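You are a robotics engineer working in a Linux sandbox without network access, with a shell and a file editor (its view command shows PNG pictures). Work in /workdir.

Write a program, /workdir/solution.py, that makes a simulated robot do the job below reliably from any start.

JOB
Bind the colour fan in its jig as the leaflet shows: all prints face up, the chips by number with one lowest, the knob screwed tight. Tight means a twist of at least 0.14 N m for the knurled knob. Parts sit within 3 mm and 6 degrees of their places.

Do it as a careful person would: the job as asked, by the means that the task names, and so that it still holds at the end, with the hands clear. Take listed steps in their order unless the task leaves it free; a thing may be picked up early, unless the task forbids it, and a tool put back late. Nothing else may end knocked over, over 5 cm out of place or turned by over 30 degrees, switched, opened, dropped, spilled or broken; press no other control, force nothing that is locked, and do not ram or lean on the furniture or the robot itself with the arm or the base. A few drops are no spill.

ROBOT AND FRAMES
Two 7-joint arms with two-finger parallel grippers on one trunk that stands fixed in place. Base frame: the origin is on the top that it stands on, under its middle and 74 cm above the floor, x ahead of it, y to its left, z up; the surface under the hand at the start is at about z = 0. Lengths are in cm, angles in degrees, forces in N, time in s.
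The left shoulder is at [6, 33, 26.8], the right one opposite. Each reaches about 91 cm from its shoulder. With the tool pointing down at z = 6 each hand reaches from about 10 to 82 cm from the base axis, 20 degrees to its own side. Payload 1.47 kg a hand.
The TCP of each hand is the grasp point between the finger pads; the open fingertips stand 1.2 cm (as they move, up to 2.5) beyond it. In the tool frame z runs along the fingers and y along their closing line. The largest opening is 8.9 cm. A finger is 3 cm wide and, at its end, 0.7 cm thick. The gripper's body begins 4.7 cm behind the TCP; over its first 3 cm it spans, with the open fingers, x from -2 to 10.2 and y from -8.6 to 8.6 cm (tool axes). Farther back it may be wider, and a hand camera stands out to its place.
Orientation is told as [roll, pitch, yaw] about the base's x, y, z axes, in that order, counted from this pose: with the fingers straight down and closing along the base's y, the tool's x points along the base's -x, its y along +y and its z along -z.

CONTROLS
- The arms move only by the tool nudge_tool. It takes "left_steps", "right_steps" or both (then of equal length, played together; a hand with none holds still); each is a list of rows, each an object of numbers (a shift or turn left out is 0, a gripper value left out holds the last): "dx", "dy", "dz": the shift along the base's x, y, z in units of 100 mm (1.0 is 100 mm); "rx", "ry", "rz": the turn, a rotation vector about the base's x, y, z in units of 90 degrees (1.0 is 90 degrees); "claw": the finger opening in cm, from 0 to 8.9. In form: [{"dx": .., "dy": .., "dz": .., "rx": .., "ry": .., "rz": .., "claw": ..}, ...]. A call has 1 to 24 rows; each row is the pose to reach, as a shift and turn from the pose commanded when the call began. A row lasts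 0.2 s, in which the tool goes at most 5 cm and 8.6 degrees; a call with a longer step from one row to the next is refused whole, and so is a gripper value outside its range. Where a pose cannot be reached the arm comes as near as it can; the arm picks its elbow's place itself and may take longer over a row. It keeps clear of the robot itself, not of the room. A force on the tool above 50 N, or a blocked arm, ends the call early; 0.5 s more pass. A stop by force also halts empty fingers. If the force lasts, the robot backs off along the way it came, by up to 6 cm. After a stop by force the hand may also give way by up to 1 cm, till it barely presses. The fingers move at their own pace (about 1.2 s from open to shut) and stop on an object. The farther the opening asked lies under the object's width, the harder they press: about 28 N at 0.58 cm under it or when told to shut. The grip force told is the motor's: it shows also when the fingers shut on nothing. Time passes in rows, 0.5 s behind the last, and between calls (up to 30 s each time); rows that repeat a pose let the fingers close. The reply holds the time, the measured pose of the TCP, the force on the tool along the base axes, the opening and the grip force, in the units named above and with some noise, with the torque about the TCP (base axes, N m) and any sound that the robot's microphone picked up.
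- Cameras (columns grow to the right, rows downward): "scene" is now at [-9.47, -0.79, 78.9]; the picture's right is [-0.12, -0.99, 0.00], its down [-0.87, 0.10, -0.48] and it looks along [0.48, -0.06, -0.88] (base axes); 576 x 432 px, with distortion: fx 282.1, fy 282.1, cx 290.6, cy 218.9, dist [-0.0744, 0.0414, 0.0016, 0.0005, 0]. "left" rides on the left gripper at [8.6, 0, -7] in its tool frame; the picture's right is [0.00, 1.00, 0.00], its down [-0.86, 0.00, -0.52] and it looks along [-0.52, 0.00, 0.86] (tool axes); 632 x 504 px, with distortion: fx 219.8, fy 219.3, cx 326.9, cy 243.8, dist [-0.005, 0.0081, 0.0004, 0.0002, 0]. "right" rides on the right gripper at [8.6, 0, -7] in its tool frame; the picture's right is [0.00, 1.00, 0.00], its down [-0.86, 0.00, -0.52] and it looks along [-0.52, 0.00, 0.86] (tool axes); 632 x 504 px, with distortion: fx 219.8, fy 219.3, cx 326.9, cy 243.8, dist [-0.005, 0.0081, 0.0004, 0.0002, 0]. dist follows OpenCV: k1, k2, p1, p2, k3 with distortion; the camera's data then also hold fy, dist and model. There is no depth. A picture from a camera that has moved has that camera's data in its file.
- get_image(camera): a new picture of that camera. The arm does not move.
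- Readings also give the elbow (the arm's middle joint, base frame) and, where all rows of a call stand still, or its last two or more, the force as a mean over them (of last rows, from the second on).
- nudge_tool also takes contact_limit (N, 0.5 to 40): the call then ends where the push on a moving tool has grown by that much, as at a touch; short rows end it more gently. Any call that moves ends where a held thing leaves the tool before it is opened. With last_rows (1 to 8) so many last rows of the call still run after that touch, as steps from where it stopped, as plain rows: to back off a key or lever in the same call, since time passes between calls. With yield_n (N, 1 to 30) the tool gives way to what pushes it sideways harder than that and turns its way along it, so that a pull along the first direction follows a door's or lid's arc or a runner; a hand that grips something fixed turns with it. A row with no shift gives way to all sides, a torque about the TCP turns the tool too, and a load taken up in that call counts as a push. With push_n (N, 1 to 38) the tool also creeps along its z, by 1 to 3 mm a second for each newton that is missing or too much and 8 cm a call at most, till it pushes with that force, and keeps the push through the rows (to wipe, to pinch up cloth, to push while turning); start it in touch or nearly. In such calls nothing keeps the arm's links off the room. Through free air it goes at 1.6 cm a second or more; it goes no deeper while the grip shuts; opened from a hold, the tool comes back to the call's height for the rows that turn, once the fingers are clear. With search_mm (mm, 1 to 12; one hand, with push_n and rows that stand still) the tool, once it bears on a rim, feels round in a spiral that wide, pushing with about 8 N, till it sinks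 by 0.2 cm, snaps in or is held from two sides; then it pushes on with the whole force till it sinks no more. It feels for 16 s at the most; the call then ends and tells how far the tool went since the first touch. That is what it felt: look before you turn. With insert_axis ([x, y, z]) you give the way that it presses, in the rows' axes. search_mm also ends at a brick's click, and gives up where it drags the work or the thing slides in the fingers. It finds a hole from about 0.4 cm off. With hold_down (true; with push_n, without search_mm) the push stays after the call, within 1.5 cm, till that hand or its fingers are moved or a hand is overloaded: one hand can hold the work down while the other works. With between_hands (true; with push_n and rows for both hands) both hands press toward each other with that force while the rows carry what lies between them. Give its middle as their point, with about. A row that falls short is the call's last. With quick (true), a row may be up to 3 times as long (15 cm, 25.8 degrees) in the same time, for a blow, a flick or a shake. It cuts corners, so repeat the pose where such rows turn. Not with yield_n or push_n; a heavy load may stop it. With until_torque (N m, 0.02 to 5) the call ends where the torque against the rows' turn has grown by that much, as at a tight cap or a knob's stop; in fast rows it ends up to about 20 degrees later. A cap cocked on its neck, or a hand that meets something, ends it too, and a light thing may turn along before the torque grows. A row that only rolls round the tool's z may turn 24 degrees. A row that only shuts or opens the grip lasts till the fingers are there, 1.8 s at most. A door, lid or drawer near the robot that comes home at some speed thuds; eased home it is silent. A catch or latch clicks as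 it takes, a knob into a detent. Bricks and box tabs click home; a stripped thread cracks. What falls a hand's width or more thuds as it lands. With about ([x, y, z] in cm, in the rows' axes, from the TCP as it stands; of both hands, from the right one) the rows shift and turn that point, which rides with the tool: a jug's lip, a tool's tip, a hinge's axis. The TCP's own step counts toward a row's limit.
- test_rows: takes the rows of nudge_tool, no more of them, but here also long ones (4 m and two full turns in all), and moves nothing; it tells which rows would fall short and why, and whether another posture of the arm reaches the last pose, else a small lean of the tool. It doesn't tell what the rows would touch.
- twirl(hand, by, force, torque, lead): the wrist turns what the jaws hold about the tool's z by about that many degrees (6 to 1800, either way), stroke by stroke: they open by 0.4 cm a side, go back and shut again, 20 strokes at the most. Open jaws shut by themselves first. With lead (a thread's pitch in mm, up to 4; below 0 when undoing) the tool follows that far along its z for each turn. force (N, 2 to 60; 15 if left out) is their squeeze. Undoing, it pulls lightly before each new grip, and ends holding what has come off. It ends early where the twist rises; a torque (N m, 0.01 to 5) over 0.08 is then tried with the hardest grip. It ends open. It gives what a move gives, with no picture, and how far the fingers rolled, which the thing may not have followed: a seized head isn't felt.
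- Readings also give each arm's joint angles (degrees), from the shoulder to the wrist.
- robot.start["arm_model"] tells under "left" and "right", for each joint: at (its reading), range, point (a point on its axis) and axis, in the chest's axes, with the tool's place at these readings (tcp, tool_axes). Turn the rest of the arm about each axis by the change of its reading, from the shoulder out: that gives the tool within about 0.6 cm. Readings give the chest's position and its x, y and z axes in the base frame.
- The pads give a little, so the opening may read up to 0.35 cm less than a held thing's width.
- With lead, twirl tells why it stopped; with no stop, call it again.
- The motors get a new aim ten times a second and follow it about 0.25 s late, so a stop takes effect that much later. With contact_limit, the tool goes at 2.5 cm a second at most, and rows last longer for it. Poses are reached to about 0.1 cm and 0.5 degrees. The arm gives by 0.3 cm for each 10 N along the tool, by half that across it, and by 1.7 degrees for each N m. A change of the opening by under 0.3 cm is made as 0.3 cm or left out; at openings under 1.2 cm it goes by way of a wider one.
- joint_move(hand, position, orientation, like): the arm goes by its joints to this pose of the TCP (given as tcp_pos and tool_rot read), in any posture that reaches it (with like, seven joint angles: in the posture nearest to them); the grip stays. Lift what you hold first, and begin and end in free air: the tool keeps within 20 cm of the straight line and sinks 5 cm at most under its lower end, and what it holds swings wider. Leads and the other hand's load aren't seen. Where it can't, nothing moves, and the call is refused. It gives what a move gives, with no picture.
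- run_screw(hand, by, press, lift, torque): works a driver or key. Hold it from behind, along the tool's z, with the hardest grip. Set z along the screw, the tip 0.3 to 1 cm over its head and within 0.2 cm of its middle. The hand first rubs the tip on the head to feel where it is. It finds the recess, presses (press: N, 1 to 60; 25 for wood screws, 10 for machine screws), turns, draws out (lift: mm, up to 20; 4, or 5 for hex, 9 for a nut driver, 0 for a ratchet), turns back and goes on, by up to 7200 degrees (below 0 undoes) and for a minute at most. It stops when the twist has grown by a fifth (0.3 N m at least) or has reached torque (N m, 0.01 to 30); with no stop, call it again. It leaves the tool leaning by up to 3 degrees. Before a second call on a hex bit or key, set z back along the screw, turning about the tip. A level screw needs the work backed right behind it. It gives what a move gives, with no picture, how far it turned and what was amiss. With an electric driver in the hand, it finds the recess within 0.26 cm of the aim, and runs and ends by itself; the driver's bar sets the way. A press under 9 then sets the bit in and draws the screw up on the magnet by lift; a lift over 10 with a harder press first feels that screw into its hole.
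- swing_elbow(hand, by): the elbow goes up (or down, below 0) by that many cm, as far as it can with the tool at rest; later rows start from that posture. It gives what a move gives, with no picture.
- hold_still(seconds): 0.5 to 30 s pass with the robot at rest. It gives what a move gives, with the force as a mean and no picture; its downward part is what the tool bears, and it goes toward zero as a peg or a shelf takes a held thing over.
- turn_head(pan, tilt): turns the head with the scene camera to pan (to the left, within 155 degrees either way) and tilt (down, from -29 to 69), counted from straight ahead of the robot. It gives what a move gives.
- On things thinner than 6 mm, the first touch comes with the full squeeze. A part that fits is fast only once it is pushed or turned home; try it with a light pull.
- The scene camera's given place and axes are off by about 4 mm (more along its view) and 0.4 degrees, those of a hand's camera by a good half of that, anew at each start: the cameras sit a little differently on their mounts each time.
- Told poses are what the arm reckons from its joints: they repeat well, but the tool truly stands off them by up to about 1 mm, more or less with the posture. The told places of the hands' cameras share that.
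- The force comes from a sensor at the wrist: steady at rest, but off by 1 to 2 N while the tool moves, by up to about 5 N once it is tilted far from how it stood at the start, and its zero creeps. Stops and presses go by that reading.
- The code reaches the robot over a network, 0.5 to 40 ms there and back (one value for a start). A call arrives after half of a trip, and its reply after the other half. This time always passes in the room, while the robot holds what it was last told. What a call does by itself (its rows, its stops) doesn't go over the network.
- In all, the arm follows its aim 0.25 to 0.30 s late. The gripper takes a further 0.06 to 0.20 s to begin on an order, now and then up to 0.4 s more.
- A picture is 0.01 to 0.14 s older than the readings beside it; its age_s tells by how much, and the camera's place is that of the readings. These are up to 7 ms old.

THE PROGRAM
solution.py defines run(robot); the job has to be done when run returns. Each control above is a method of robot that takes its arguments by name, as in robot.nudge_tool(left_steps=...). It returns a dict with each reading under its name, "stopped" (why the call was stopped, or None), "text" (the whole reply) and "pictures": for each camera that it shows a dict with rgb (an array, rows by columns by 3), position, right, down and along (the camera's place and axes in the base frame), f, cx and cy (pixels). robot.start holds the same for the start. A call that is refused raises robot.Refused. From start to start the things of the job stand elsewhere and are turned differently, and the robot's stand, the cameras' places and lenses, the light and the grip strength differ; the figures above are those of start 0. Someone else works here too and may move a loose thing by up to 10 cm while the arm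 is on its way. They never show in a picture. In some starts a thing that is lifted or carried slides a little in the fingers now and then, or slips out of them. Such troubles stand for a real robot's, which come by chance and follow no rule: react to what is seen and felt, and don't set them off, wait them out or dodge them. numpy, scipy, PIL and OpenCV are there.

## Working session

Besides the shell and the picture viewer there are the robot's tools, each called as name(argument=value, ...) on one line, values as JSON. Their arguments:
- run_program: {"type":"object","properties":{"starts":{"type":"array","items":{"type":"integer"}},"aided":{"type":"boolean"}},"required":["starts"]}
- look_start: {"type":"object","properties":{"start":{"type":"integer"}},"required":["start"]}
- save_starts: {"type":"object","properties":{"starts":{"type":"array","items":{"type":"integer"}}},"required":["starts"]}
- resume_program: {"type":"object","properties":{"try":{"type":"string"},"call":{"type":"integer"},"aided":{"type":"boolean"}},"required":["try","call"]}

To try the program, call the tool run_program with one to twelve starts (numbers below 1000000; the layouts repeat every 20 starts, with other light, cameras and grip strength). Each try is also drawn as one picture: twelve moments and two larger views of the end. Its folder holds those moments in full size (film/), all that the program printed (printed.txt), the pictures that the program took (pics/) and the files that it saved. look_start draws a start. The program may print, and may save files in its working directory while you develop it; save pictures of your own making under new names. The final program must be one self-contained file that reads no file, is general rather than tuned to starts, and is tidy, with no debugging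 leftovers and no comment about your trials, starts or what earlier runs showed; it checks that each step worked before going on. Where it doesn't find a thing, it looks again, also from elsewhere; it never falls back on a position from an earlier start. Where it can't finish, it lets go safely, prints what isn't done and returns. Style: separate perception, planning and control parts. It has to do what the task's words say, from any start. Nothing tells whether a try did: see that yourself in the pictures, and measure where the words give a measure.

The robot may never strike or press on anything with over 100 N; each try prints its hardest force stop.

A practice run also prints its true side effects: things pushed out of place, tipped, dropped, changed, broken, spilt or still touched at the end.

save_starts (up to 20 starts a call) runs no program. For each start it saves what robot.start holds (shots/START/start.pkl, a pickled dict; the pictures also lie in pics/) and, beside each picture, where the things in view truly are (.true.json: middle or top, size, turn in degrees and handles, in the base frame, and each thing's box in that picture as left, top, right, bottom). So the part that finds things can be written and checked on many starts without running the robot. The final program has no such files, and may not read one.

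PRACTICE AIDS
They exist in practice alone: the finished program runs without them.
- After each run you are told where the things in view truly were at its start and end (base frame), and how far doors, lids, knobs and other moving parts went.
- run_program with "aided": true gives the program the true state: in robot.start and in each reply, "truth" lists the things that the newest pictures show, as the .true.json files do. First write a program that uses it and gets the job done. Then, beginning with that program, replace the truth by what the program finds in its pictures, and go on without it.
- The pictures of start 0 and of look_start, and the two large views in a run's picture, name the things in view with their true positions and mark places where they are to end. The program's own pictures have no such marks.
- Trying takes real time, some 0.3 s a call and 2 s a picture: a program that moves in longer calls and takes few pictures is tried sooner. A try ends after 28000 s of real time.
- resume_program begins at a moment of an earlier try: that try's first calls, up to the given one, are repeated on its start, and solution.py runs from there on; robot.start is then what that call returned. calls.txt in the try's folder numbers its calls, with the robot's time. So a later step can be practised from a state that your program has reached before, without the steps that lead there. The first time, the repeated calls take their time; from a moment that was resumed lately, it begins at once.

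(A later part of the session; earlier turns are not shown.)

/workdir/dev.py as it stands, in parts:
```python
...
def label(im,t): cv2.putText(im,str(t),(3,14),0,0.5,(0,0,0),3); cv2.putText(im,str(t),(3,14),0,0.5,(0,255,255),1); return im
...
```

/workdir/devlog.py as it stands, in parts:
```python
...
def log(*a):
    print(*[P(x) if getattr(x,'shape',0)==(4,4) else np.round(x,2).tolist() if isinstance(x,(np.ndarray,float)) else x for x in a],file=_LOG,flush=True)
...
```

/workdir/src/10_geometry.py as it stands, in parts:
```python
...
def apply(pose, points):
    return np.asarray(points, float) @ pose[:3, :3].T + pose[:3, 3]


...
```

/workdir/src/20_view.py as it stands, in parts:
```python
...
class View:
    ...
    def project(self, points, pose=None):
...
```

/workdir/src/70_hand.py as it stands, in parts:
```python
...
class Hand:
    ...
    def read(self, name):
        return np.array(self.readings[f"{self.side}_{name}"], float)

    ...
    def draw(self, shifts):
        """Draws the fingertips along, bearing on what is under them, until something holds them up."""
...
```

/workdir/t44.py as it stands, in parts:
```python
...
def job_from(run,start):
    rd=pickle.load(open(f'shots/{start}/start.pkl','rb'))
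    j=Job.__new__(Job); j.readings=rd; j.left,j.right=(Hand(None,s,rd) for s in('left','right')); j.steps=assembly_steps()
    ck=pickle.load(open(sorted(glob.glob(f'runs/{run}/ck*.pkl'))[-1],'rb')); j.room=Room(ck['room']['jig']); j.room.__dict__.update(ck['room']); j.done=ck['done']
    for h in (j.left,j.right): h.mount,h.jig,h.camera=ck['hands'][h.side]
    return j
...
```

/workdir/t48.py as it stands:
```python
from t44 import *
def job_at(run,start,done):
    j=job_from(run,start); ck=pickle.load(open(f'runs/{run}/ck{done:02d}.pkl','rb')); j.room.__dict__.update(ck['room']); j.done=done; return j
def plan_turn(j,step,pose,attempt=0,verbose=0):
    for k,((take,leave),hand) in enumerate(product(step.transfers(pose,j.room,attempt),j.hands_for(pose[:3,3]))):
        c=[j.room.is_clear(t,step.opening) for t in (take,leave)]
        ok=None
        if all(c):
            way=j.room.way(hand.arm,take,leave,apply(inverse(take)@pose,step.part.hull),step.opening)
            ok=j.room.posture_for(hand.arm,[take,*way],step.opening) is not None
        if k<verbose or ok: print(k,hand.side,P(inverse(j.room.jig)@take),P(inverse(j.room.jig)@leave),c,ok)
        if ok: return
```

resume_program(try="031_start4", call=663)

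```text
start 4: the program ran to its end; ended at 2111 s after 402 calls; force stops 0; side effects: none; picture: runs/038_start4/film.png
truly, at the start (base frame, cm): binding post middle [37.4, -31.4, 3.9], turned 83.0 degrees; back cover middle [36.6, 27.5, 2.2], turned -90.0 degrees; red chip middle [29.5, -25.3, 2.1], turned -90.0 degrees; orange chip middle [22.4, 14.2, 2.1], turned -90.0 degrees; yellow chip middle [43.7, -25.3, 2.1], turned -90.0 degrees; green chip middle [36.7, 7.7, 2.1], turned -90.0 degrees; teal chip middle [22.4, 27.4, 2.1], turned -90.0 degrees; blue chip middle [29.5, -38.5, 2.1], turned -90.0 degrees; purple chip middle [36.6, 20.9, 2.1], turned -90.0 degrees; pink chip middle [29.5, -18.7, 2.1], turned -90.0 degrees; brown chip middle [22.5, 7.6, 2.1], turned -90.0 degrees; grey chip middle [43.7, -18.7, 2.1], turned -90.0 degrees; silver chip middle [22.4, 20.8, 2.1], turned -90.0 degrees; white chip middle [36.6, 14.3, 2.1], turned -90.0 degrees; title cover middle [29.5, -31.9, 2.2], turned -90.0 degrees; nylon washer middle [40.7, -32.1, 2.1], turned -90.0 degrees
truly, at the end (base frame, cm): binding post middle [26.7, -8.9, 2.8], turned 16.0 degrees; back cover middle [30.5, -4.3, 2.8], turned -1.0 degrees; red chip middle [30.7, -7.0, 2.8], turned -87.0 degrees; orange chip middle [43.4, -5.9, 0.1], turned -180.0 degrees; yellow chip middle [30.6, -7.2, 3.0], turned -79.0 degrees; green chip middle [30.6, -7.4, 3.3], turned -68.0 degrees; teal chip middle [22.4, 27.4, 2.1], turned -90.0 degrees; blue chip middle [29.5, -38.5, 2.1], turned -90.0 degrees; purple chip middle [36.6, 20.9, 2.1], turned -90.0 degrees; pink chip middle [29.5, -18.7, 2.1], turned -90.0 degrees; brown chip middle [22.5, 7.6, 2.1], turned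 -90.0 degrees; grey chip middle [43.7, -18.7, 2.1], turned -90.0 degrees; silver chip middle [22.4, 20.8, 2.1], turned -90.0 degrees; white chip middle [36.6, 14.3, 2.1], turned -90.0 degrees; title cover middle [29.5, -31.9, 2.2], turned -90.0 degrees; nylon washer middle [40.7, -32.1, 2.1], turned -90.0 degrees
chip 4: the fingers did not get hold of it
chip 4: the fingers did not get hold of it
Stopped: the chip 4 is not to be found. Not done: chip 4.
cpu 429 calls 402 looks 165
```

```bash
cd /workdir; f(){ grep -v "joint \|look" $1 | cut -c1-230 | sed 's/ q .* STOP/ STOP/; s/ q [-0-9 ]*$//' | head -$2; }; f runs/036_start43/log.txt 22; echo; f runs/037_start16/log.txt 40; echo; f runs/038_start4/log.txt 60
```

```text
  #1 r hold_ {'seconds': 0.5} t 186.9 31.12 4.11 9.8 | 0.0 0.1 179.6 F -0.3 -0.2 -0.2 Tz 0.0 gap 4.83 0.0
========= chip 3
  #2 r nudge  t 188.1 31.14 4.12 14.0 | 0.0 0.1 179.6 F -0.3 0.0 -0.6 Tz 0.0 gap 4.83 0.0
inspect chip 3 (30.81 4.13 3.00 | 0.0 0.0 0.6) -> (30.71 3.73 4.60 | 70.4 0.2 11.9) 0.86
  #9 r nudge  t 204.2 30.79 4.11 15.97 | 0.0 0.1 174.8 F -0.2 0.0 -0.4 Tz 0.01 gap 3.04 0.0
  #11 r nudge  t 206.3 30.43 4.99 12.3 | 19.4 0.1 -167.9 F -0.5 0.0 -0.3 Tz 0.02 gap 3.04 0.0
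fetch right (30.71 3.73 4.60 | 70.4 0.2 11.9) take (30.46 4.96 7.76 | 160.4 0.2 11.9) leave (41.76 4.23 4.76 | 155.0 -0.0 90.6)
  #12 r nudge  t 207.2 30.51 4.99 9.35 | 19.8 -0.3 -167.9 F -0.5 -0.1 -0.6 Tz 0.04 gap 3.04 0.0
  #13 r nudge {'contact_limit': 3} t 209.6 30.48 4.93 7.83 | 19.3 -0.3 -168.4 F -0.5 0.1 -0.4 Tz 0.02 gap 3.04 0.2
  #14 r nudge  t 211.3 30.47 4.92 7.83 | 19.3 -0.3 -168.4 F -0.6 0.0 -0.3 Tz 0.02 gap 0.24 25.3
  #15 r nudge  t 215.0 41.65 4.27 5.7 | 25.0 0.3 -89.5 F -0.4 0.1 -0.4 Tz -0.01 gap 0.24 24.1
  #16 r nudge {'contact_limit': 3} t 217.4 41.84 4.24 4.92 | 25.0 0.3 -89.5 F -0.4 0.4 0.0 Tz -0.01 gap 0.24 24.7 STOP stopped in row 9 (right hand): TOUCH 
  #17 r nudge  t 219.2 41.82 4.24 4.89 | 25.2 -0.1 -89.2 F -0.3 0.1 -0.3 Tz -0.01 gap 5.08 0.1
  #18 r nudge  t 220.3 41.76 4.23 9.94 | 25.1 -0.1 -89.2 F -0.6 0.1 -0.4 Tz -0.02 gap 5.08 0.0
  #19 r nudge  t 221.4 41.83 4.25 13.98 | 25.1 -0.1 -89.2 F -0.4 0.1 -0.1 Tz -0.01 gap 5.08 0.0
inspect chip 3 (43.30 4.28 1.79 | 64.7 -0.4 90.8) -> (42.53 4.33 0.24 | -1.4 0.3 89.7) 0.97
  #27 r nudge  t 237.7 42.6 4.76 6.71 | -0.2 0.0 -90.3 F -0.4 -0.2 -0.3 Tz 0.01 gap 5.08 0.1
fetch right (42.54 4.32 0.24 | 0.0 0.0 89.7) take (42.54 4.82 2.15 | 180.0 0.0 89.7) leave (31.17 4.05 5.53 | 180.0 0.0 -0.3)
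confirm chip 3 (42.54 4.32 0.24 | 0.0 0.0 89.7) -> (42.50 4.29 0.24 | 0.0 0.0 89.6) 1.0
  #29 r nudge  t 238.7 42.46 4.82 5.29 | -0.2 0.0 -90.3 F -0.2 -0.2 -0.1 Tz 0.01 gap 5.08 0.1
  #30 r nudge {'contact_limit': 3} t 242.7 42.5 4.77 2.29 | -0.1 0.0 -90.8 F -0.1 0.0 0.3 Tz 0.01 gap 5.08 0.3 STOP stopped in row 17 (right hand): TOUCH 
  #31 r nudge  t 244.2 42.53 4.79 2.46 | 0.0 0.0 -90.8 F 0.3 -0.5 3.2 Tz 0.02 gap 3.6 18.0

  #1 r hold_ {'seconds': 0.5} t 813.4 29.03 -32.1 15.95 | 0.1 0.1 179.7 F 0.4 0.2 -0.3 Tz 0.02 gap 5.12 0.0
========= chip 4
  #2 l nudge  t 814.6 29.37 3.11 14.01 | -0.2 0.2 -177.9 F 0.2 -0.1 -0.7 Tz -0.02 gap 4.8 0.1
inspect chip 4 (28.92 4.91 2.00 | 0.0 0.0 0.6) -> (28.61 5.04 1.77 | -7.6 10.9 -4.7) 0.22
locate chip 4 4 (19.95 -25.04 2.24 | 0.0 0.0 -103.8) 0.22
locate chip 4 4 (29.14 -14.20 1.44 | 0.0 0.0 -174.3) 0.23
locate chip 4 4 (18.36 -25.76 0.24 | 0.0 0.0 -99.2) 0.19
locate chip 4 5 (29.05 11.69 2.24 | 0.0 0.0 -174.9) 0.08
locate chip 4 5 (28.80 11.30 1.44 | 0.0 0.0 -176.0) 0.03
locate chip 4 5 (28.20 10.96 0.24 | 0.0 0.0 -175.8) 0.11
locate chip 4 6 (36.49 -15.06 2.24 | 0.0 0.0 26.8) 0.04
locate chip 4 6 (35.92 -13.28 1.44 | 0.0 0.0 5.2) 0.0
locate chip 4 6 (24.72 -17.37 0.24 | 0.0 0.0 91.2) 0.1
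locate chip 4 7 (29.03 11.57 2.24 | 0.0 0.0 -174.9) 0.19
locate chip 4 7 (37.90 29.22 1.44 | 0.0 0.0 -85.1) 0.0
locate chip 4 7 (37.40 29.46 0.24 | 0.0 0.0 -81.3) 0.0
locate chip 4 8 (28.64 11.75 2.24 | 0.0 0.0 -175.9) 0.0
locate chip 4 8 (28.03 12.28 1.44 | 0.0 0.0 -174.4) 0.0
locate chip 4 8 (27.13 12.81 0.24 | 0.0 0.0 -174.9) 0.11
locate chip 4 9 (35.81 -13.73 2.24 | 0.0 0.0 5.3) 0.0
locate chip 4 9 (24.53 8.72 1.44 | 0.0 0.0 89.0) 0.02
locate chip 4 9 (23.12 10.00 0.24 | 0.0 0.0 86.2) 0.04
locate chip 4 10 (28.36 9.32 2.24 | 0.0 0.0 150.1) 0.09
locate chip 4 10 (28.07 11.49 1.44 | 0.0 0.0 -175.4) 0.15
locate chip 4 10 (26.84 11.24 0.24 | 0.0 0.0 -175.5) 0.11
locate chip 4 11 (26.12 -18.77 2.24 | 0.0 0.0 95.1) 0.01
locate chip 4 11 (25.68 8.55 1.44 | 0.0 0.0 98.2) 0.0
locate chip 4 11 (25.47 9.72 0.24 | 0.0 0.0 94.9) 0.03
locate chip 4 12 (28.99 11.76 2.24 | 0.0 0.0 -175.1) 0.03
locate chip 4 12 (28.55 12.68 1.44 | 0.0 0.0 -161.1) 0.12
locate chip 4 12 (28.64 11.19 0.24 | 0.0 0.0 175.0) 0.17
locate chip 4 13 (19.79 -24.93 2.24 | 0.0 0.0 -98.6) 0.2
locate chip 4 13 (19.77 -24.88 1.44 | 0.0 0.0 -103.1) 0.17
locate chip 4 13 (19.07 -24.61 0.24 | 0.0 0.0 -101.4) 0.19
  #39 left joint_move REFUSED the left arm refused a move (it found no way there; nothing moved)
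locate chip 4 14 (17.90 20.43 2.24 | 0.0 0.0 109.7) 0.18
locate chip 4 14 (19.46 30.86 1.44 | 0.0 0.0 4.5) 0.12
locate chip 4 14 (19.65 31.05 0.24 | 0.0 0.0 4.2) 0.0
locate chip 4 15 (30.83 -34.03 2.24 | 0.0 0.0 -174.0) 0.27
locate chip 4 15 (30.17 -34.02 1.44 | 0.0 0.0 -175.4) 0.27

  #1 r hold_ {'seconds': 0.5} t 1142.8 31.2 -6.63 5.37 | -18.6 -0.3 -179.7 F 0.0 0.2 -0.3 Tz 0.0 gap 5.04 0.1
========= chip 4
  #2 r nudge  t 1144.2 31.15 -6.87 13.67 | -18.8 -0.8 179.8 F -0.2 0.0 -0.3 Tz -0.01 gap 5.04 0.1
inspect chip 4 (30.89 -6.12 3.00 | 0.0 0.0 0.2) -> (30.54 -7.64 3.44 | 67.6 -8.2 5.4) 0.68
  #9 r nudge  t 1159.9 30.91 -6.15 15.97 | 0.0 -0.1 175.0 F -0.2 0.1 0.0 Tz 0.01 gap 2.96 0.1
  #11 r nudge  t 1162.1 29.99 -6.25 10.95 | 22.3 8.6 -174.6 F -0.2 0.4 0.0 Tz 0.01 gap 2.96 0.1
fetch right (30.54 -7.64 3.44 | 67.6 -8.2 5.4) take (29.97 -6.29 6.51 | 157.6 -8.2 5.4) leave (41.84 -6.07 4.76 | 155.0 0.0 90.2)
  #12 r nudge  t 1163.1 29.91 -6.3 8.11 | 22.4 8.0 -174.6 F -0.2 0.2 0.1 Tz 0.03 gap 2.96 0.1
  #13 r nudge {'contact_limit': 3} t 1165.1 29.91 -6.25 7.26 | 22.3 8.1 -174.6 F 0.1 0.2 0.7 Tz 0.0 gap 2.96 0.0 STOP stopped in row 7 (right hand): TOUCH 
MISHAP chip 4 the fingers did not get hold of it
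  #14 r nudge  t 1166.2 29.92 -6.26 14.01 | 22.3 8.0 -174.6 F -0.3 0.3 -0.2 Tz 0.02 gap 2.96 0.1
inspect chip 4 (30.54 -7.64 3.44 | 67.6 -8.2 5.4) -> (30.56 -7.62 3.41 | 67.5 -8.2 5.5) 0.6
  #22 r nudge  t 1181.6 31.52 -6.11 11.22 | 22.5 8.2 -174.6 F -0.4 0.4 0.1 Tz 0.04 gap 2.96 0.0
fetch right (30.56 -7.62 3.41 | 67.5 -8.2 5.5) take (31.46 -6.12 6.68 | 157.5 -8.2 5.5) leave (41.84 -4.57 4.76 | 155.0 0.0 90.2)
  #23 r nudge  t 1182.6 31.47 -6.12 8.3 | 22.5 8.2 -174.6 F -0.3 0.4 0.0 Tz 0.02 gap 2.96 0.1
  #24 r nudge {'contact_limit': 3} t 1184.7 31.46 -6.04 7.22 | 22.4 8.3 -174.6 F -0.3 0.3 0.6 Tz 0.01 gap 2.96 0.0 STOP stopped in row 8 (right hand): TOUCH 
MISHAP chip 4 the fingers did not get hold of it
  #25 r nudge  t 1185.9 31.49 -6.13 13.98 | 22.4 8.2 -174.6 F -0.3 0.3 0.0 Tz 0.02 gap 2.96 0.1
inspect chip 4 (30.56 -7.62 3.41 | 67.5 -8.2 5.5) -> (30.55 -7.61 3.42 | 67.3 -8.3 5.4) 0.58
locate chip 4 10 (26.88 -28.49 2.24 | 0.0 0.0 -109.3) 0.16
locate chip 4 10 (36.92 -38.74 1.44 | 0.0 0.0 -175.4) 0.2
locate chip 4 10 (36.61 -39.39 0.24 | 0.0 0.0 -178.5) 0.19
locate chip 4 11 (30.03 7.54 2.24 | 0.0 0.0 -178.7) 0.27
locate chip 4 11 (29.53 7.47 1.44 | 0.0 0.0 -175.1) 0.25
locate chip 4 11 (28.94 7.00 0.24 | 0.0 0.0 -179.3) 0.19
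locate chip 4 12 (43.78 -18.59 2.24 | 0.0 0.0 0.2) 0.0
locate chip 4 12 (43.89 -18.08 1.44 | 0.0 0.0 0.1) 0.0
locate chip 4 12 (43.91 -16.79 0.24 | 0.0 0.0 -10.2) 0.0
locate chip 4 13 (33.34 10.40 2.24 | 0.0 0.0 99.5) 0.17
locate chip 4 13 (32.85 10.30 1.44 | 0.0 0.0 100.7) 0.17
locate chip 4 13 (39.37 24.76 0.24 | 0.0 0.0 -85.9) 0.0
locate chip 4 14 (43.81 -18.83 2.24 | 0.0 0.0 0.1) 0.0
locate chip 4 14 (25.29 11.81 1.44 | 0.0 0.0 -90.5) 0.01
locate chip 4 14 (24.38 12.61 0.24 | 0.0 0.0 -94.8) 0.02
locate chip 4 15 (29.71 7.71 2.24 | 0.0 0.0 -179.8) 0.02
locate chip 4 15 (24.88 5.03 1.44 | 0.0 0.0 85.8) 0.04
locate chip 4 15 (23.77 6.41 0.24 | 0.0 0.0 90.3) 0.01
locate chip 4 16 (26.24 11.03 2.24 | 0.0 0.0 -92.6) 0.04
locate chip 4 16 (25.31 11.14 1.44 | 0.0 0.0 -91.8) 0.07
locate chip 4 16 (39.50 25.73 0.24 | 0.0 0.0 -96.4) 0.0
locate chip 4 17 (29.79 7.23 2.24 | 0.0 0.0 171.5) 0.21
locate chip 4 17 (21.80 8.70 1.44 | 0.0 0.0 -0.4) 0.04
locate chip 4 17 (25.63 6.33 0.24 | 0.0 0.0 91.5) 0.01
locate chip 4 18 (30.03 7.47 2.24 | 0.0 0.0 179.0) 0.18
locate chip 4 18 (29.72 7.84 1.44 | 0.0 0.0 -176.3) 0.18
locate chip 4 18 (29.28 7.96 0.24 | 0.0 0.0 -178.6) 0.16
locate chip 4 19 (26.40 -28.19 2.24 | 0.0 0.0 -102.9) 0.2
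locate chip 4 19 (26.26 -28.03 1.44 | 0.0 0.0 -103.6) 0.12
locate chip 4 19 (25.77 -27.77 0.24 | 0.0 0.0 -105.6) 0.12
locate chip 4 20 (30.01 27.37 2.24 | 0.0 0.0 -179.9) 0.32
locate chip 4 20 (21.82 27.40 1.44 | 0.0 0.0 1.0) 0.04
locate chip 4 20 (29.50 4.80 0.24 | 0.0 0.0 166.3) 0.04
locate chip 4 21 (33.32 -22.25 2.24 | 0.0 0.0 89.1) 0.0
locate chip 4 21 (43.52 -17.36 1.44 | 0.0 0.0 -5.5) 0.0
locate chip 4 21 (43.24 -15.87 0.24 | 0.0 0.0 -9.1) 0.0
locate chip 4 22 (22.60 7.60 2.24 | 0.0 0.0 -3.1) 0.29
locate chip 4 22 (21.71 6.71 1.44 | 0.0 0.0 -1.8) 0.17
locate chip 4 22 (19.97 5.77 0.24 | 0.0 0.0 -10.0) 0.06
locate chip 4 23 (29.69 -40.08 2.24 | 0.0 0.0 23.5) 0.23
locate chip 4 23 (29.18 -39.45 1.44 | 0.0 0.0 21.6) 0.25
```

```bash
cd /workdir; f(){ grep -v "joint \|look\|^locate" $1 | cut -c1-230 | sed 's/ q .* STOP/ STOP/; s/ q [-0-9 ]*$//' | tail -n +$3 | head -$2; }; f runs/036_start43/log.txt 8 22; echo; f runs/037_start16/log.txt 40 6; echo; grep -c ^inspect runs/038_start4/log.txt;  grep ^inspect runs/038_start4/log.txt | head -20; python3 - <<'E'
from t48 import *
ims=[]
for run,ns,at in (('038_start4',(1,2,3),(0,0,3)),('037_start16',(1,2,3),(3,7,2))):
  j=job_from('031_start4',4) if '038' in run else job_from('027_start16',16)
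  for n in ns:
    v=rv(run,n)
    c=v.project(apply(j.room.jig,[at]))[0]
    ims.append(label(draw(v,[],sc=2.4,crop=(110,92),at=c),n))
cv2.imwrite('/tmp/a.png',np.vstack([np.hstack([cv2.resize(i,(528,442)) for i in ims[k:k+3]]) for k in (0,3)]))
E
```

```text
  #31 r nudge  t 244.2 42.53 4.79 2.46 | 0.0 0.0 -90.8 F 0.3 -0.5 3.2 Tz 0.02 gap 3.6 18.0
  #32 r nudge  t 248.3 31.12 4.01 9.9 | -0.1 -0.1 179.3 F -0.4 -0.1 -0.5 Tz 0.0 gap 3.6 17.7
gauge (-0.11 0.08 0.04 | 0.1 0.5 -0.7) 0.98
  #34 r nudge  t 249.3 31.29 3.97 9.73 | -0.2 0.3 -179.8 F -0.5 -0.1 -0.4 Tz 0.01 gap 3.6 17.7
  #35 r nudge {'contact_limit': 3} t 253.2 31.27 4.01 8.01 | -0.2 0.4 -179.8 F -0.3 -0.2 -0.3 Tz 0.01 gap 3.6 18.4
  #36 r nudge {'contact_limit': 7} t 255.4 31.25 3.98 5.51 | -0.2 0.3 -179.8 F 0.0 -1.0 1.3 Tz 0.01 gap 2.59 0.7 STOP stopped in row 10 (right hand): the held thing left the tool; the commanded pose is now t
MISHAP chip 3 it slipped out of the fingers
  #37 r nudge  t 256.7 31.25 4.0 5.49 | -0.2 0.3 -179.8 F -0.3 -0.1 -0.6 Tz 0.01 gap 4.76 0.1

inspect chip 4 (28.98 -1.09 2.00 | 0.0 0.0 0.6) -> (29.24 6.53 1.80 | 84.6 0.1 -10.3) 0.84
inspect chip 4 (29.24 6.53 1.80 | 84.6 0.1 -10.3) -> (29.30 6.66 1.76 | -93.6 0.3 -9.2) 0.0
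  #68 l nudge  t 958.7 29.27 6.55 14.75 | 0.1 -0.1 -94.7 F 0.1 -0.4 -0.7 Tz -0.02 gap 3.0 0.0
  #70 l nudge  t 962.7 29.33 6.98 9.63 | 5.4 -0.1 169.7 F 0.0 -0.6 -0.6 Tz -0.02 gap 3.0 0.0
fetch left (29.24 6.53 1.80 | 84.6 0.1 -10.3) take (29.32 6.96 5.17 | 174.6 0.1 -10.3) leave (36.93 -1.01 4.76 | 155.0 0.0 90.6)
  #71 l nudge  t 963.6 29.27 6.92 6.82 | 5.4 -0.1 169.7 F 0.1 -0.4 -0.8 Tz -0.02 gap 3.0 0.1
  #72 l nudge {'contact_limit': 3} t 966.1 29.4 7.0 5.14 | 5.4 -0.1 169.7 F 0.2 -0.5 -0.7 Tz -0.02 gap 3.0 0.1
  #73 l nudge  t 967.9 29.41 6.99 5.14 | 5.5 -0.1 169.8 F 0.0 -1.1 -0.7 Tz 0.02 gap 0.24 24.3
  #74 l nudge  t 972.6 36.86 -1.01 5.75 | 24.9 0.2 -89.2 F 0.1 -0.6 -0.6 Tz 0.03 gap 0.24 24.7
  #75 l nudge {'contact_limit': 3} t 975.4 36.95 -1.02 4.72 | 24.9 0.2 -89.3 F 0.1 -0.4 -0.5 Tz 0.02 gap 0.24 24.3 STOP stopped in row 11 (left hand): TOUCH 
  #76 l nudge  t 977.1 36.95 -1.02 4.72 | 24.9 0.2 -89.3 F 0.1 -0.6 -0.6 Tz 0.03 gap 5.08 0.0
  #77 l nudge  t 978.3 36.9 -1.01 9.68 | 25.0 -0.1 -89.5 F 0.1 -0.4 -0.8 Tz 0.02 gap 5.08 0.2
  #78 l nudge  t 979.4 36.93 -1.06 14.05 | 25.0 -0.1 -89.5 F -0.1 -0.5 -0.7 Tz 0.02 gap 5.08 0.0
inspect chip 4 (38.37 -1.07 1.66 | 65.2 -0.3 90.6) -> (37.64 -1.30 0.26 | -0.2 0.1 90.0) 0.98
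  #87 r nudge  t 999.3 37.62 -0.85 6.64 | 0.0 0.3 -90.4 F 0.4 0.1 -0.1 Tz 0.02 gap 5.12 0.0
fetch right (37.63 -1.30 0.24 | 0.0 0.0 89.9) take (37.63 -0.80 2.15 | 180.0 0.0 89.9) leave (26.21 -1.17 5.77 | 180.0 0.0 -0.6)
confirm chip 4 (37.63 -1.30 0.24 | 0.0 0.0 89.9) -> (37.60 -1.31 0.24 | 0.0 0.0 89.8) 0.97
  #89 r nudge  t 1000.4 37.67 -0.76 5.34 | 0.0 -0.2 -90.4 F 0.3 -0.1 -0.2 Tz 0.03 gap 5.12 0.0
  #90 r nudge {'contact_limit': 3} t 1004.4 37.61 -0.81 2.3 | 0.0 -0.2 -89.9 F -0.1 0.0 0.1 Tz 0.02 gap 5.12 0.1 STOP stopped in row 17 (right hand): TOUCH 
  #91 r nudge  t 1006.4 37.63 -0.74 2.5 | 0.2 0.0 -89.8 F -1.0 0.5 3.7 Tz 0.01 gap 3.6 15.2
  #92 r nudge  t 1010.4 26.2 -1.16 9.85 | 0.0 -0.1 180.0 F 0.2 -0.2 -0.1 Tz 0.03 gap 3.6 15.2
gauge (0.03 -0.03 0.01 | 0.0 0.4 -0.2) 0.95
  #94 r nudge {'contact_limit': 3} t 1013.8 26.29 -1.17 8.59 | 0.0 -0.1 180.0 F 0.0 0.1 -0.4 Tz 0.02 gap 3.6 15.5 STOP stopped in row 14 (right hand): TOUCH 
insert underside 6.14 short 2.97 (0.03 -0.03 6.38 | 0.2 0.5 -0.0)
  #95 r nudge  t 1014.7 26.3 -1.17 9.33 | 0.0 -0.1 180.0 F 0.2 -0.3 -0.4 Tz 0.01 gap 3.6 16.1
  #96 r nudge  t 1015.6 26.25 -1.21 10.05 | 0.2 0.4 180.0 F 0.1 -0.2 -0.5 Tz 0.02 gap 3.6 15.5
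gauge (-0.00 -0.02 0.04 | 0.1 0.3 -0.1) 0.95
  #98 r nudge  t 1016.6 26.26 -1.06 9.83 | 0.3 0.8 180.0 F 0.3 -0.4 -0.6 Tz 0.02 gap 3.6 15.9
  #99 r nudge {'contact_limit': 3} t 1020.6 26.2 -1.1 8.01 | 0.3 0.8 179.9 F 0.1 -0.3 -0.1 Tz 0.04 gap 3.6 15.8
  #100 r nudge {'contact_limit': 7} t 1021.9 26.04 -0.88 7.71 | 0.3 0.8 -180.0 F 0.2 0.0 -0.4 Tz 0.02 gap 3.12 0.1 STOP stopped in row 2 (right hand): the held thing left the tool; the commanded pose is now 
MISHAP chip 4 it slipped out of the fingers
  #101 r nudge  t 1023.7 26.06 -0.87 7.72 | 0.3 0.8 -180.0 F 0.3 0.0 -0.4 Tz 0.02 gap 4.8 0.1
  #102 r nudge  t 1024.8 26.03 -0.84 14.0 | 0.3 0.8 180.0 F 0.3 -0.4 -0.4 Tz 0.02 gap 4.8 0.0
inspect chip 4 (25.71 -1.16 3.26 | 0.0 0.0 -0.6) -> (25.69 -1.12 3.33 | -0.4 -0.1 -0.9) 0.83

45
inspect chip 4 (30.89 -6.12 3.00 | 0.0 0.0 0.2) -> (30.54 -7.64 3.44 | 67.6 -8.2 5.4) 0.68
inspect chip 4 (30.54 -7.64 3.44 | 67.6 -8.2 5.4) -> (30.56 -7.62 3.41 | 67.5 -8.2 5.5) 0.6
inspect chip 4 (30.56 -7.62 3.41 | 67.5 -8.2 5.5) -> (30.55 -7.61 3.42 | 67.3 -8.3 5.4) 0.58
inspect chip 4 (33.89 -6.10 2.00 | 0.0 0.0 0.2) -> (30.51 -7.65 3.45 | 67.6 -8.2 5.6) 0.56
inspect chip 4 (30.51 -7.65 3.45 | 67.6 -8.2 5.6) -> (30.55 -7.60 3.43 | 67.5 -8.5 5.5) 0.62
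inspect chip 4 (31.48 -10.41 3.43 | 67.5 -8.5 5.5) -> (30.55 -7.51 3.32 | 66.4 -7.3 4.7) 0.35
inspect chip 4 (30.55 -7.51 3.32 | 66.4 -7.3 4.7) -> (30.60 -7.55 3.37 | 66.8 -7.3 4.5) 0.51
inspect chip 4 (29.77 27.20 2.24 | 0.0 0.0 179.9) -> (29.64 27.31 2.78 | 0.1 9.6 -179.8) 0.02
inspect chip 4 (33.92 -14.10 2.00 | 0.0 0.0 0.2) -> (30.45 -7.38 3.19 | 65.7 -6.8 4.9) 0.37
inspect chip 4 (30.45 -7.38 3.19 | 65.7 -6.8 4.9) -> (30.57 -7.51 3.31 | 66.7 -7.5 4.4) 0.53
inspect chip 4 (33.89 -6.10 2.00 | 0.0 0.0 0.2) -> (30.55 -7.54 3.36 | 66.5 -7.4 4.4) 0.43
inspect chip 4 (30.55 -7.54 3.36 | 66.5 -7.4 4.4) -> (30.58 -7.51 3.30 | 66.7 -7.4 4.4) 0.5
inspect chip 4 (25.92 -14.14 2.00 | 0.0 0.0 0.2) -> (29.45 -6.96 2.58 | -111.7 -39.3 -17.7) 0.29
inspect chip 4 (29.45 -6.96 2.58 | -111.7 -39.3 -17.7) -> (30.57 -7.54 3.34 | 66.8 -7.5 4.5) 0.58
inspect chip 4 (25.89 -6.14 2.00 | 0.0 0.0 0.2) -> (30.63 -7.53 3.33 | 66.6 -7.8 4.3) 0.6
inspect chip 4 (30.63 -7.53 3.33 | 66.6 -7.8 4.3) -> (30.59 -7.52 3.31 | 66.7 -7.7 4.5) 0.51
inspect chip 4 (33.95 -22.10 2.00 | 0.0 0.0 0.2) -> (31.00 -8.50 3.86 | 157.8 -10.4 -36.5) 0.09
inspect chip 4 (42.92 -14.07 2.00 | 0.0 0.0 0.2) -> (42.15 -14.17 2.22 | -8.6 -0.7 1.1) 0.14
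inspect chip 4 (42.89 -6.07 2.00 | 0.0 0.0 0.2) -> (32.13 -7.59 5.16 | 77.9 -4.7 -4.0) 0.09
inspect chip 4 (33.85 1.90 2.00 | 0.0 0.0 0.2) -> (33.88 2.03 2.23 | -12.1 1.9 -0.5) 0.0
```

View /tmp/a.png

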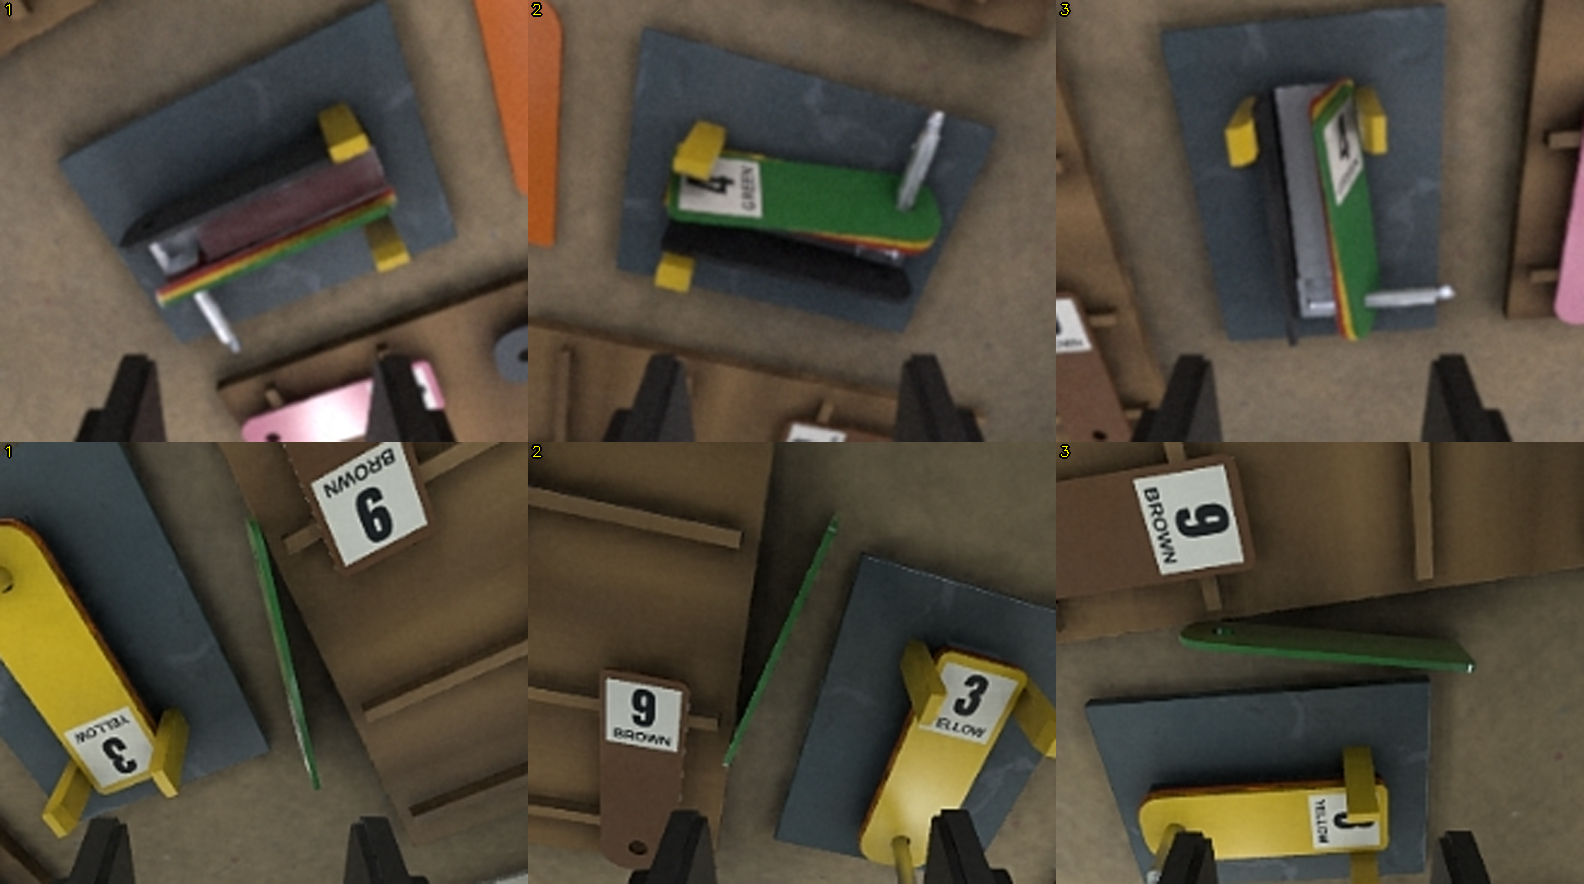

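```bash
cd /workdir; grep -h "held thing left" runs/034*/log.txt | cut -c1-170; echo; grep -H "^insert" runs/034*/log.txt | awk '$5>0.25' | cut -c1-150; echo; grep -B2 -A22 "========= post" runs/034_start50/log.txt | tail -5 >/dev/null; grep -n "insert\|gauge\|MISHAP" runs/034_start50/log.txt | head -40 | cut -c1-150
```

```text
  #132 r nudge  t 184.6 31.1 4.11 9.81 | 0.0 0.1 179.6 F -0.3 -0.4 -0.3 Tz 0.0 gap 2.9 0.1 q 40 8 16 132 -3 41 59 STOP stopped in row 12 (right hand): the held thing left
  #216 r nudge  t 315.5 28.9 -0.52 9.91 | 0.2 0.0 175.7 F 0.1 -0.1 -0.2 Tz 0.01 gap 3.08 0.0 q 50 -1 5 142 0 39 59 STOP stopped in row 5 (right hand): the held thing left
  #252 r nudge {'contact_limit': 3} t 400.4 31.02 4.06 8.32 | 0.0 0.2 179.7 F 0.0 -0.4 1.2 Tz 0.01 gap 3.11 0.0 q 42 9 14 133 -4 38 59 STOP stopped in row 15 (right hand)
  #82 l nudge  t 107.9 25.97 -1.04 9.7 | -0.3 0.0 -179.8 F 0.1 0.2 -0.1 Tz 0.02 gap 3.12 0.0 q -22 -11 82 142 16 40 48 STOP stopped in row 16 (left hand): the held thing 
  #132 r nudge  t 186.1 31.3 -9.15 10.0 | -0.1 0.0 178.9 F 0.0 -0.3 -0.1 Tz 0.0 gap 3.17 0.1 q 29 -11 15 152 4 39 41 STOP stopped in row 7 (right hand): the held thing le

runs/034_start40/log.txt:insert underside 6.7 short 0.82 (0.06 -0.04 7.37 | -0.1 -0.0 0.1)
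runs/034_start41/log.txt:insert underside 2.0 short 0.5 (-0.08 0.01 2.00 | 0.1 0.3 0.0)
runs/034_start41/log.txt:insert underside 1.99 short 0.49 (0.07 -0.02 1.99 | -0.2 -0.2 -0.0)
runs/034_start41/log.txt:insert underside 1.98 short 0.48 (0.16 0.12 1.98 | -0.1 -0.0 0.2)
runs/034_start41/log.txt:insert underside 1.98 short 0.48 (-0.08 -0.01 1.98 | -0.1 -0.0 -0.3)
runs/034_start41/log.txt:insert underside 1.99 short 0.49 (0.10 0.14 1.99 | -0.2 0.1 0.3)
runs/034_start41/log.txt:insert underside 6.68 short 0.8 (0.01 -0.03 7.35 | 0.1 -0.2 -0.1)
runs/034_start42/log.txt:insert underside 1.97 short 0.47 (0.04 0.00 1.97 | -0.3 -0.2 -0.0)
runs/034_start42/log.txt:insert underside 2.0 short 0.5 (0.02 0.05 2.00 | 0.2 0.1 -0.2)
runs/034_start42/log.txt:insert underside 2.0 short 0.5 (0.08 0.02 2.00 | -0.0 -0.1 -0.1)
runs/034_start42/log.txt:insert underside 1.94 short 0.44 (-0.12 -0.00 1.94 | 0.0 -0.1 -0.3)
runs/034_start42/log.txt:insert underside 1.99 short 0.49 (0.05 -0.00 1.99 | 0.0 0.1 0.1)
runs/034_start42/log.txt:insert underside 2.01 short 0.51 (0.01 -0.10 2.01 | 0.0 -0.0 0.3)
runs/034_start42/log.txt:insert underside 2.0 short 0.5 (0.18 0.09 2.00 | 0.0 -0.0 -0.3)
runs/034_start42/log.txt:insert underside 6.25 short 3.17 (0.03 0.01 6.49 | -0.1 -0.0 0.1)
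runs/034_start42/log.txt:insert underside 6.2 short 3.12 (0.05 0.03 6.44 | 0.0 0.4 0.0)
runs/034_start42/log.txt:insert underside 7.05 short 3.98 (0.16 -0.05 7.29 | -0.0 0.1 -0.0)
runs/034_start42/log.txt:insert underside 6.69 short 0.81 (0.02 0.01 7.36 | -0.2 0.0 0.1)
runs/034_start44/log.txt:insert underside 6.69 short 0.81 (0.00 0.06 7.36 | -0.1 -0.0 -0.3)
runs/034_start45/log.txt:insert underside 6.67 short 0.79 (-0.01 0.05 7.34 | -0.2 0.1 0.0)
runs/034_start46/log.txt:insert underside 6.7 short 0.82 (0.02 0.03 7.37 | -0.3 -0.2 0.2)
runs/034_start47/log.txt:insert underside 2.0 short 0.5 (-0.02 0.03 2.00 | 0.1 0.2 0.3)
runs/034_start47/log.txt:insert underside 6.65 short 0.77 (0.04 -0.04 7.32 | -0.1 -0.1 -0.2)
runs/034_start48/log.txt:insert underside 6.66 short 0.78 (0.05 -0.04 7.34 | -0.0 -0.1 -0.1)
runs/034_start49/log.txt:insert underside 6.2 short 0.58 (0.03 0.01 6.60 | -0.3 -0.0 0.3)
runs/034_start49/log.txt:insert underside 6.7 short 0.82 (-0.01 0.03 7.37 | -0.2 0.1 0.0)
runs/034_start50/log.txt:insert underside 2.01 short 0.51 (-0.01 0.01 2.01 | 0.1 -0.2 -0.0)
runs/034_start50/log.txt:insert underside 2.04 short 0.54 (0.06 0.03 2.04 | -0.3 0.1 0.3)
runs/034_start50/log.txt:insert underside 2.06 short 0.56 (0.10 -0.03 2.06 | 0.0 0.1 -0.2)
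runs/034_start50/log.txt:insert underside 2.07 short 0.57 (-0.09 0.01 2.07 | 0.0 -0.2 0.1)
runs/034_start50/log.txt:insert underside 2.07 short 0.57 (0.07 0.11 2.07 | -0.0 -0.3 -0.0)
runs/034_start50/log.txt:insert underside 2.08 short 0.58 (0.03 -0.13 2.08 | 0.0 -0.1 0.2)
runs/034_start50/log.txt:insert underside 2.07 short 0.57 (0.17 0.11 2.07 | 0.0 -0.0 -0.2)
runs/034_start50/log.txt:insert underside 2.06 short 0.56 (-0.09 -0.10 2.06 | 0.0 -0.1 0.0)
runs/034_start50/log.txt:insert underside 2.08 short 0.58 (0.10 -0.06 2.08 | 0.2 -0.1 0.3)
runs/034_start50/log.txt:insert underside 2.0 short 0.5 (-0.02 0.18 2.00 | 0.1 -0.2 -0.2)
runs/034_start50/log.txt:insert underside 2.08 short 0.58 (0.23 -0.05 2.08 | 0.0 -0.2 0.2)
runs/034_start50/log.txt:insert underside 1.99 short 0.49 (-0.23 0.01 1.99 | -0.1 -0.1 -0.1)
runs/034_start50/log.txt:insert underside 2.01 short 0.51 (0.06 0.00 2.01 | 0.2 0.2 0.1)
runs/034_start50/log.txt:insert underside 2.01 short 0.51 (0.08 -0.05 2.01 | 0.2 0.1 -0.4)
runs/034_start50/log.txt:insert underside 1.99 short 0.49 (0.17 -0.01 1.99 | 0.2 0.0 0.1)
runs/034_start50/log.txt:insert underside 6.16 short 3.2 (0.02 0.02 6.40 | -0.2 -0.1 -0.2)
runs/034_start50/log.txt:insert underside 6.26 short 0.26 (0.03 -0.04 6.56 | 0.1 -0.0 -0.1)
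runs/034_start50/log.txt:insert underside 6.69 short 0.81 (0.06 0.02 7.36 | 0.2 0.0 0.0)
runs/034_start51/log.txt:insert underside 6.68 short 0.8 (0.06 0.00 7.36 | -0.2 -0.1 -0.3)

77:gauge (-0.00 -0.02 0.00 | -0.0 -0.3 -1.4) 0.75
80:insert underside 2.01 short 0.51 (-0.01 0.01 2.01 | 0.1 -0.2 -0.0)
83:gauge (0.00 0.01 0.00 | -0.1 -1.4 -0.2) 0.9
86:insert underside 2.04 short 0.54 (0.06 0.03 2.04 | -0.3 0.1 0.3)
89:gauge (-0.06 0.00 0.01 | 0.1 -1.7 -0.1) 0.82
92:insert underside 2.06 short 0.56 (0.10 -0.03 2.06 | 0.0 0.1 -0.2)
96:gauge (0.02 0.01 -0.00 | -0.0 -0.3 -0.2) 0.85
99:insert underside 2.07 short 0.57 (-0.09 0.01 2.07 | 0.0 -0.2 0.1)
103:gauge (0.03 -0.01 0.00 | -0.1 -0.1 -1.1) 0.89
106:insert underside 2.07 short 0.57 (0.07 0.11 2.07 | -0.0 -0.3 -0.0)
110:gauge (0.05 0.01 0.00 | -0.0 -0.3 -0.6) 0.87
113:insert underside 2.08 short 0.58 (0.03 -0.13 2.08 | 0.0 -0.1 0.2)
117:gauge (-0.01 0.04 -0.00 | -0.1 0.2 0.6) 0.93
120:insert underside 2.07 short 0.57 (0.17 0.11 2.07 | 0.0 -0.0 -0.2)
124:gauge (0.01 -0.01 -0.00 | -0.0 -0.0 -1.3) 0.79
127:insert underside 2.06 short 0.56 (-0.09 -0.10 2.06 | 0.0 -0.1 0.0)
131:gauge (-0.02 -0.01 0.00 | -0.0 -0.1 -1.9) 0.8
134:insert underside 2.08 short 0.58 (0.10 -0.06 2.08 | 0.2 -0.1 0.3)
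138:gauge (0.01 0.03 -0.00 | -0.1 -0.0 -0.5) 0.79
141:insert underside 2.0 short 0.5 (-0.02 0.18 2.00 | 0.1 -0.2 -0.2)
144:gauge (-0.03 0.00 -0.00 | -0.1 -0.0 -0.9) 0.84
147:insert underside 2.08 short 0.58 (0.23 -0.05 2.08 | 0.0 -0.2 0.2)
151:gauge (-0.01 -0.01 -0.01 | -0.1 3.7 -1.2) 0.94
154:insert underside 1.99 short 0.49 (-0.23 0.01 1.99 | -0.1 -0.1 -0.1)
157:MISHAP post it does not go down in its place
186:gauge (-0.06 0.03 0.00 | -0.1 0.2 0.6) 0.91
189:insert underside 2.01 short 0.51 (0.06 0.00 2.01 | 0.2 0.2 0.1)
193:gauge (0.01 0.02 0.00 | -0.1 -0.1 -0.0) 0.94
196:insert underside 2.01 short 0.51 (0.08 -0.05 2.01 | 0.2 0.1 -0.4)
200:gauge (0.00 0.02 -0.00 | -0.1 0.7 0.0) 0.94
203:insert underside 1.99 short 0.49 (0.17 -0.01 1.99 | 0.2 0.0 0.1)
207:gauge (0.01 -0.03 0.00 | 0.1 -0.2 -1.0) 0.89
210:insert underside 1.52 short 0.02 (-0.09 0.02 1.52 | -0.2 -0.1 -0.4)
233:gauge (0.02 0.02 -0.18 | 0.0 0.3 -0.1) 0.9
236:insert underside 2.24 short -0.04 (-0.01 0.06 2.54 | 0.1 0.4 -0.3)
256:gauge (-0.09 0.08 -0.03 | 0.0 0.3 -0.4) 0.97
259:insert underside 6.16 short 3.2 (0.02 0.02 6.40 | -0.2 -0.1 -0.2)
263:gauge (-0.01 -0.00 -0.01 | -0.1 0.0 -0.1) 0.96
267:insert underside 3.0 short 0.01 (-0.01 0.02 3.24 | -0.1 0.4 0.2)
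288:gauge (-0.01 0.02 0.01 | 0.0 0.4 -0.2) 0.96
```

```bash
cd /workdir; python3 - <<'E'
import glob,re
for f in sorted(glob.glob('runs/03[1-4]*/log.txt')):
    L=open(f).read().split('\n')
    if any('CHAOS drop post' in l for l in L): tag='chaos'
    else: tag=''
    ins=[l for l in L if l.startswith('insert') and float(l.split()[2])<2.15 and abs(float(l.split()[2])-float(l.split()[7]))<0.02]
    if not ins: continue
    side=[l for l in L if l.startswith('fetch')][0].split()[1]
    print(f[5:-8],tag,side,len(ins),' '.join(('(%s %s%s)'%(l.split()[5][1:],l.split()[6],'' if float(l.split()[2])>1.7 else ' OK')) for l in ins[:16]))
E
```

```text
031_start0  right 1 (-0.02 -0.00 OK)
031_start11  right 1 (-0.02 -0.03 OK)
031_start4  right 1 (0.06 0.04 OK)
031_start5  right 1 (-0.00 0.01 OK)
032_start0  right 1 (0.02 0.02 OK)
032_start1 chaos right 1 (0.00 0.04 OK)
032_start10 chaos right 1 (-0.00 -0.05 OK)
032_start11  right 1 (0.08 -0.04 OK)
032_start3 chaos right 1 (-0.00 0.04 OK)
032_start6 chaos right 1 (-0.00 -0.01 OK)
032_start7 chaos right 1 (0.05 0.04 OK)
032_start9 chaos right 1 (-0.01 0.04 OK)
033_start13  right 1 (-0.05 0.05 OK)
033_start16  right 1 (0.05 -0.03 OK)
033_start2  right 1 (-0.01 -0.05 OK)
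033_start4  right 2 (-0.05 -0.02) (-0.00 -0.04 OK)
034_start40  right 1 (0.02 -0.05 OK)
034_start41  right 6 (-0.08 0.01) (0.07 -0.02) (0.16 0.12) (-0.08 -0.01) (0.10 0.14) (-0.01 -0.05 OK)
034_start42  right 8 (0.04 0.00) (0.02 0.05) (0.08 0.02) (-0.12 -0.00) (0.05 -0.00) (0.01 -0.10) (0.18 0.09) (-0.07 -0.06 OK)
034_start43  right 1 (-0.05 0.00 OK)
034_start44  right 1 (0.01 -0.03 OK)
034_start45  right 1 (-0.02 -0.01 OK)
034_start46  right 1 (-0.02 0.02 OK)
034_start47  right 2 (-0.02 0.03) (0.03 0.04 OK)
034_start48  right 1 (-0.00 -0.02 OK)
034_start49  right 1 (0.03 -0.01 OK)
034_start50  right 16 (-0.01 0.01) (0.06 0.03) (0.10 -0.03) (-0.09 0.01) (0.07 0.11) (0.03 -0.13) (0.17 0.11) (-0.09 -0.10) (0.10 -0.06) (-0.02 0.18) (0.23 -0.05) (-0.23 0.01) (0.06 0.00) (0.08 -0.05) (0.17 -0.01) (-0.09 0.02 OK)
034_start51  right 1 (-0.02 0.03 OK)
```

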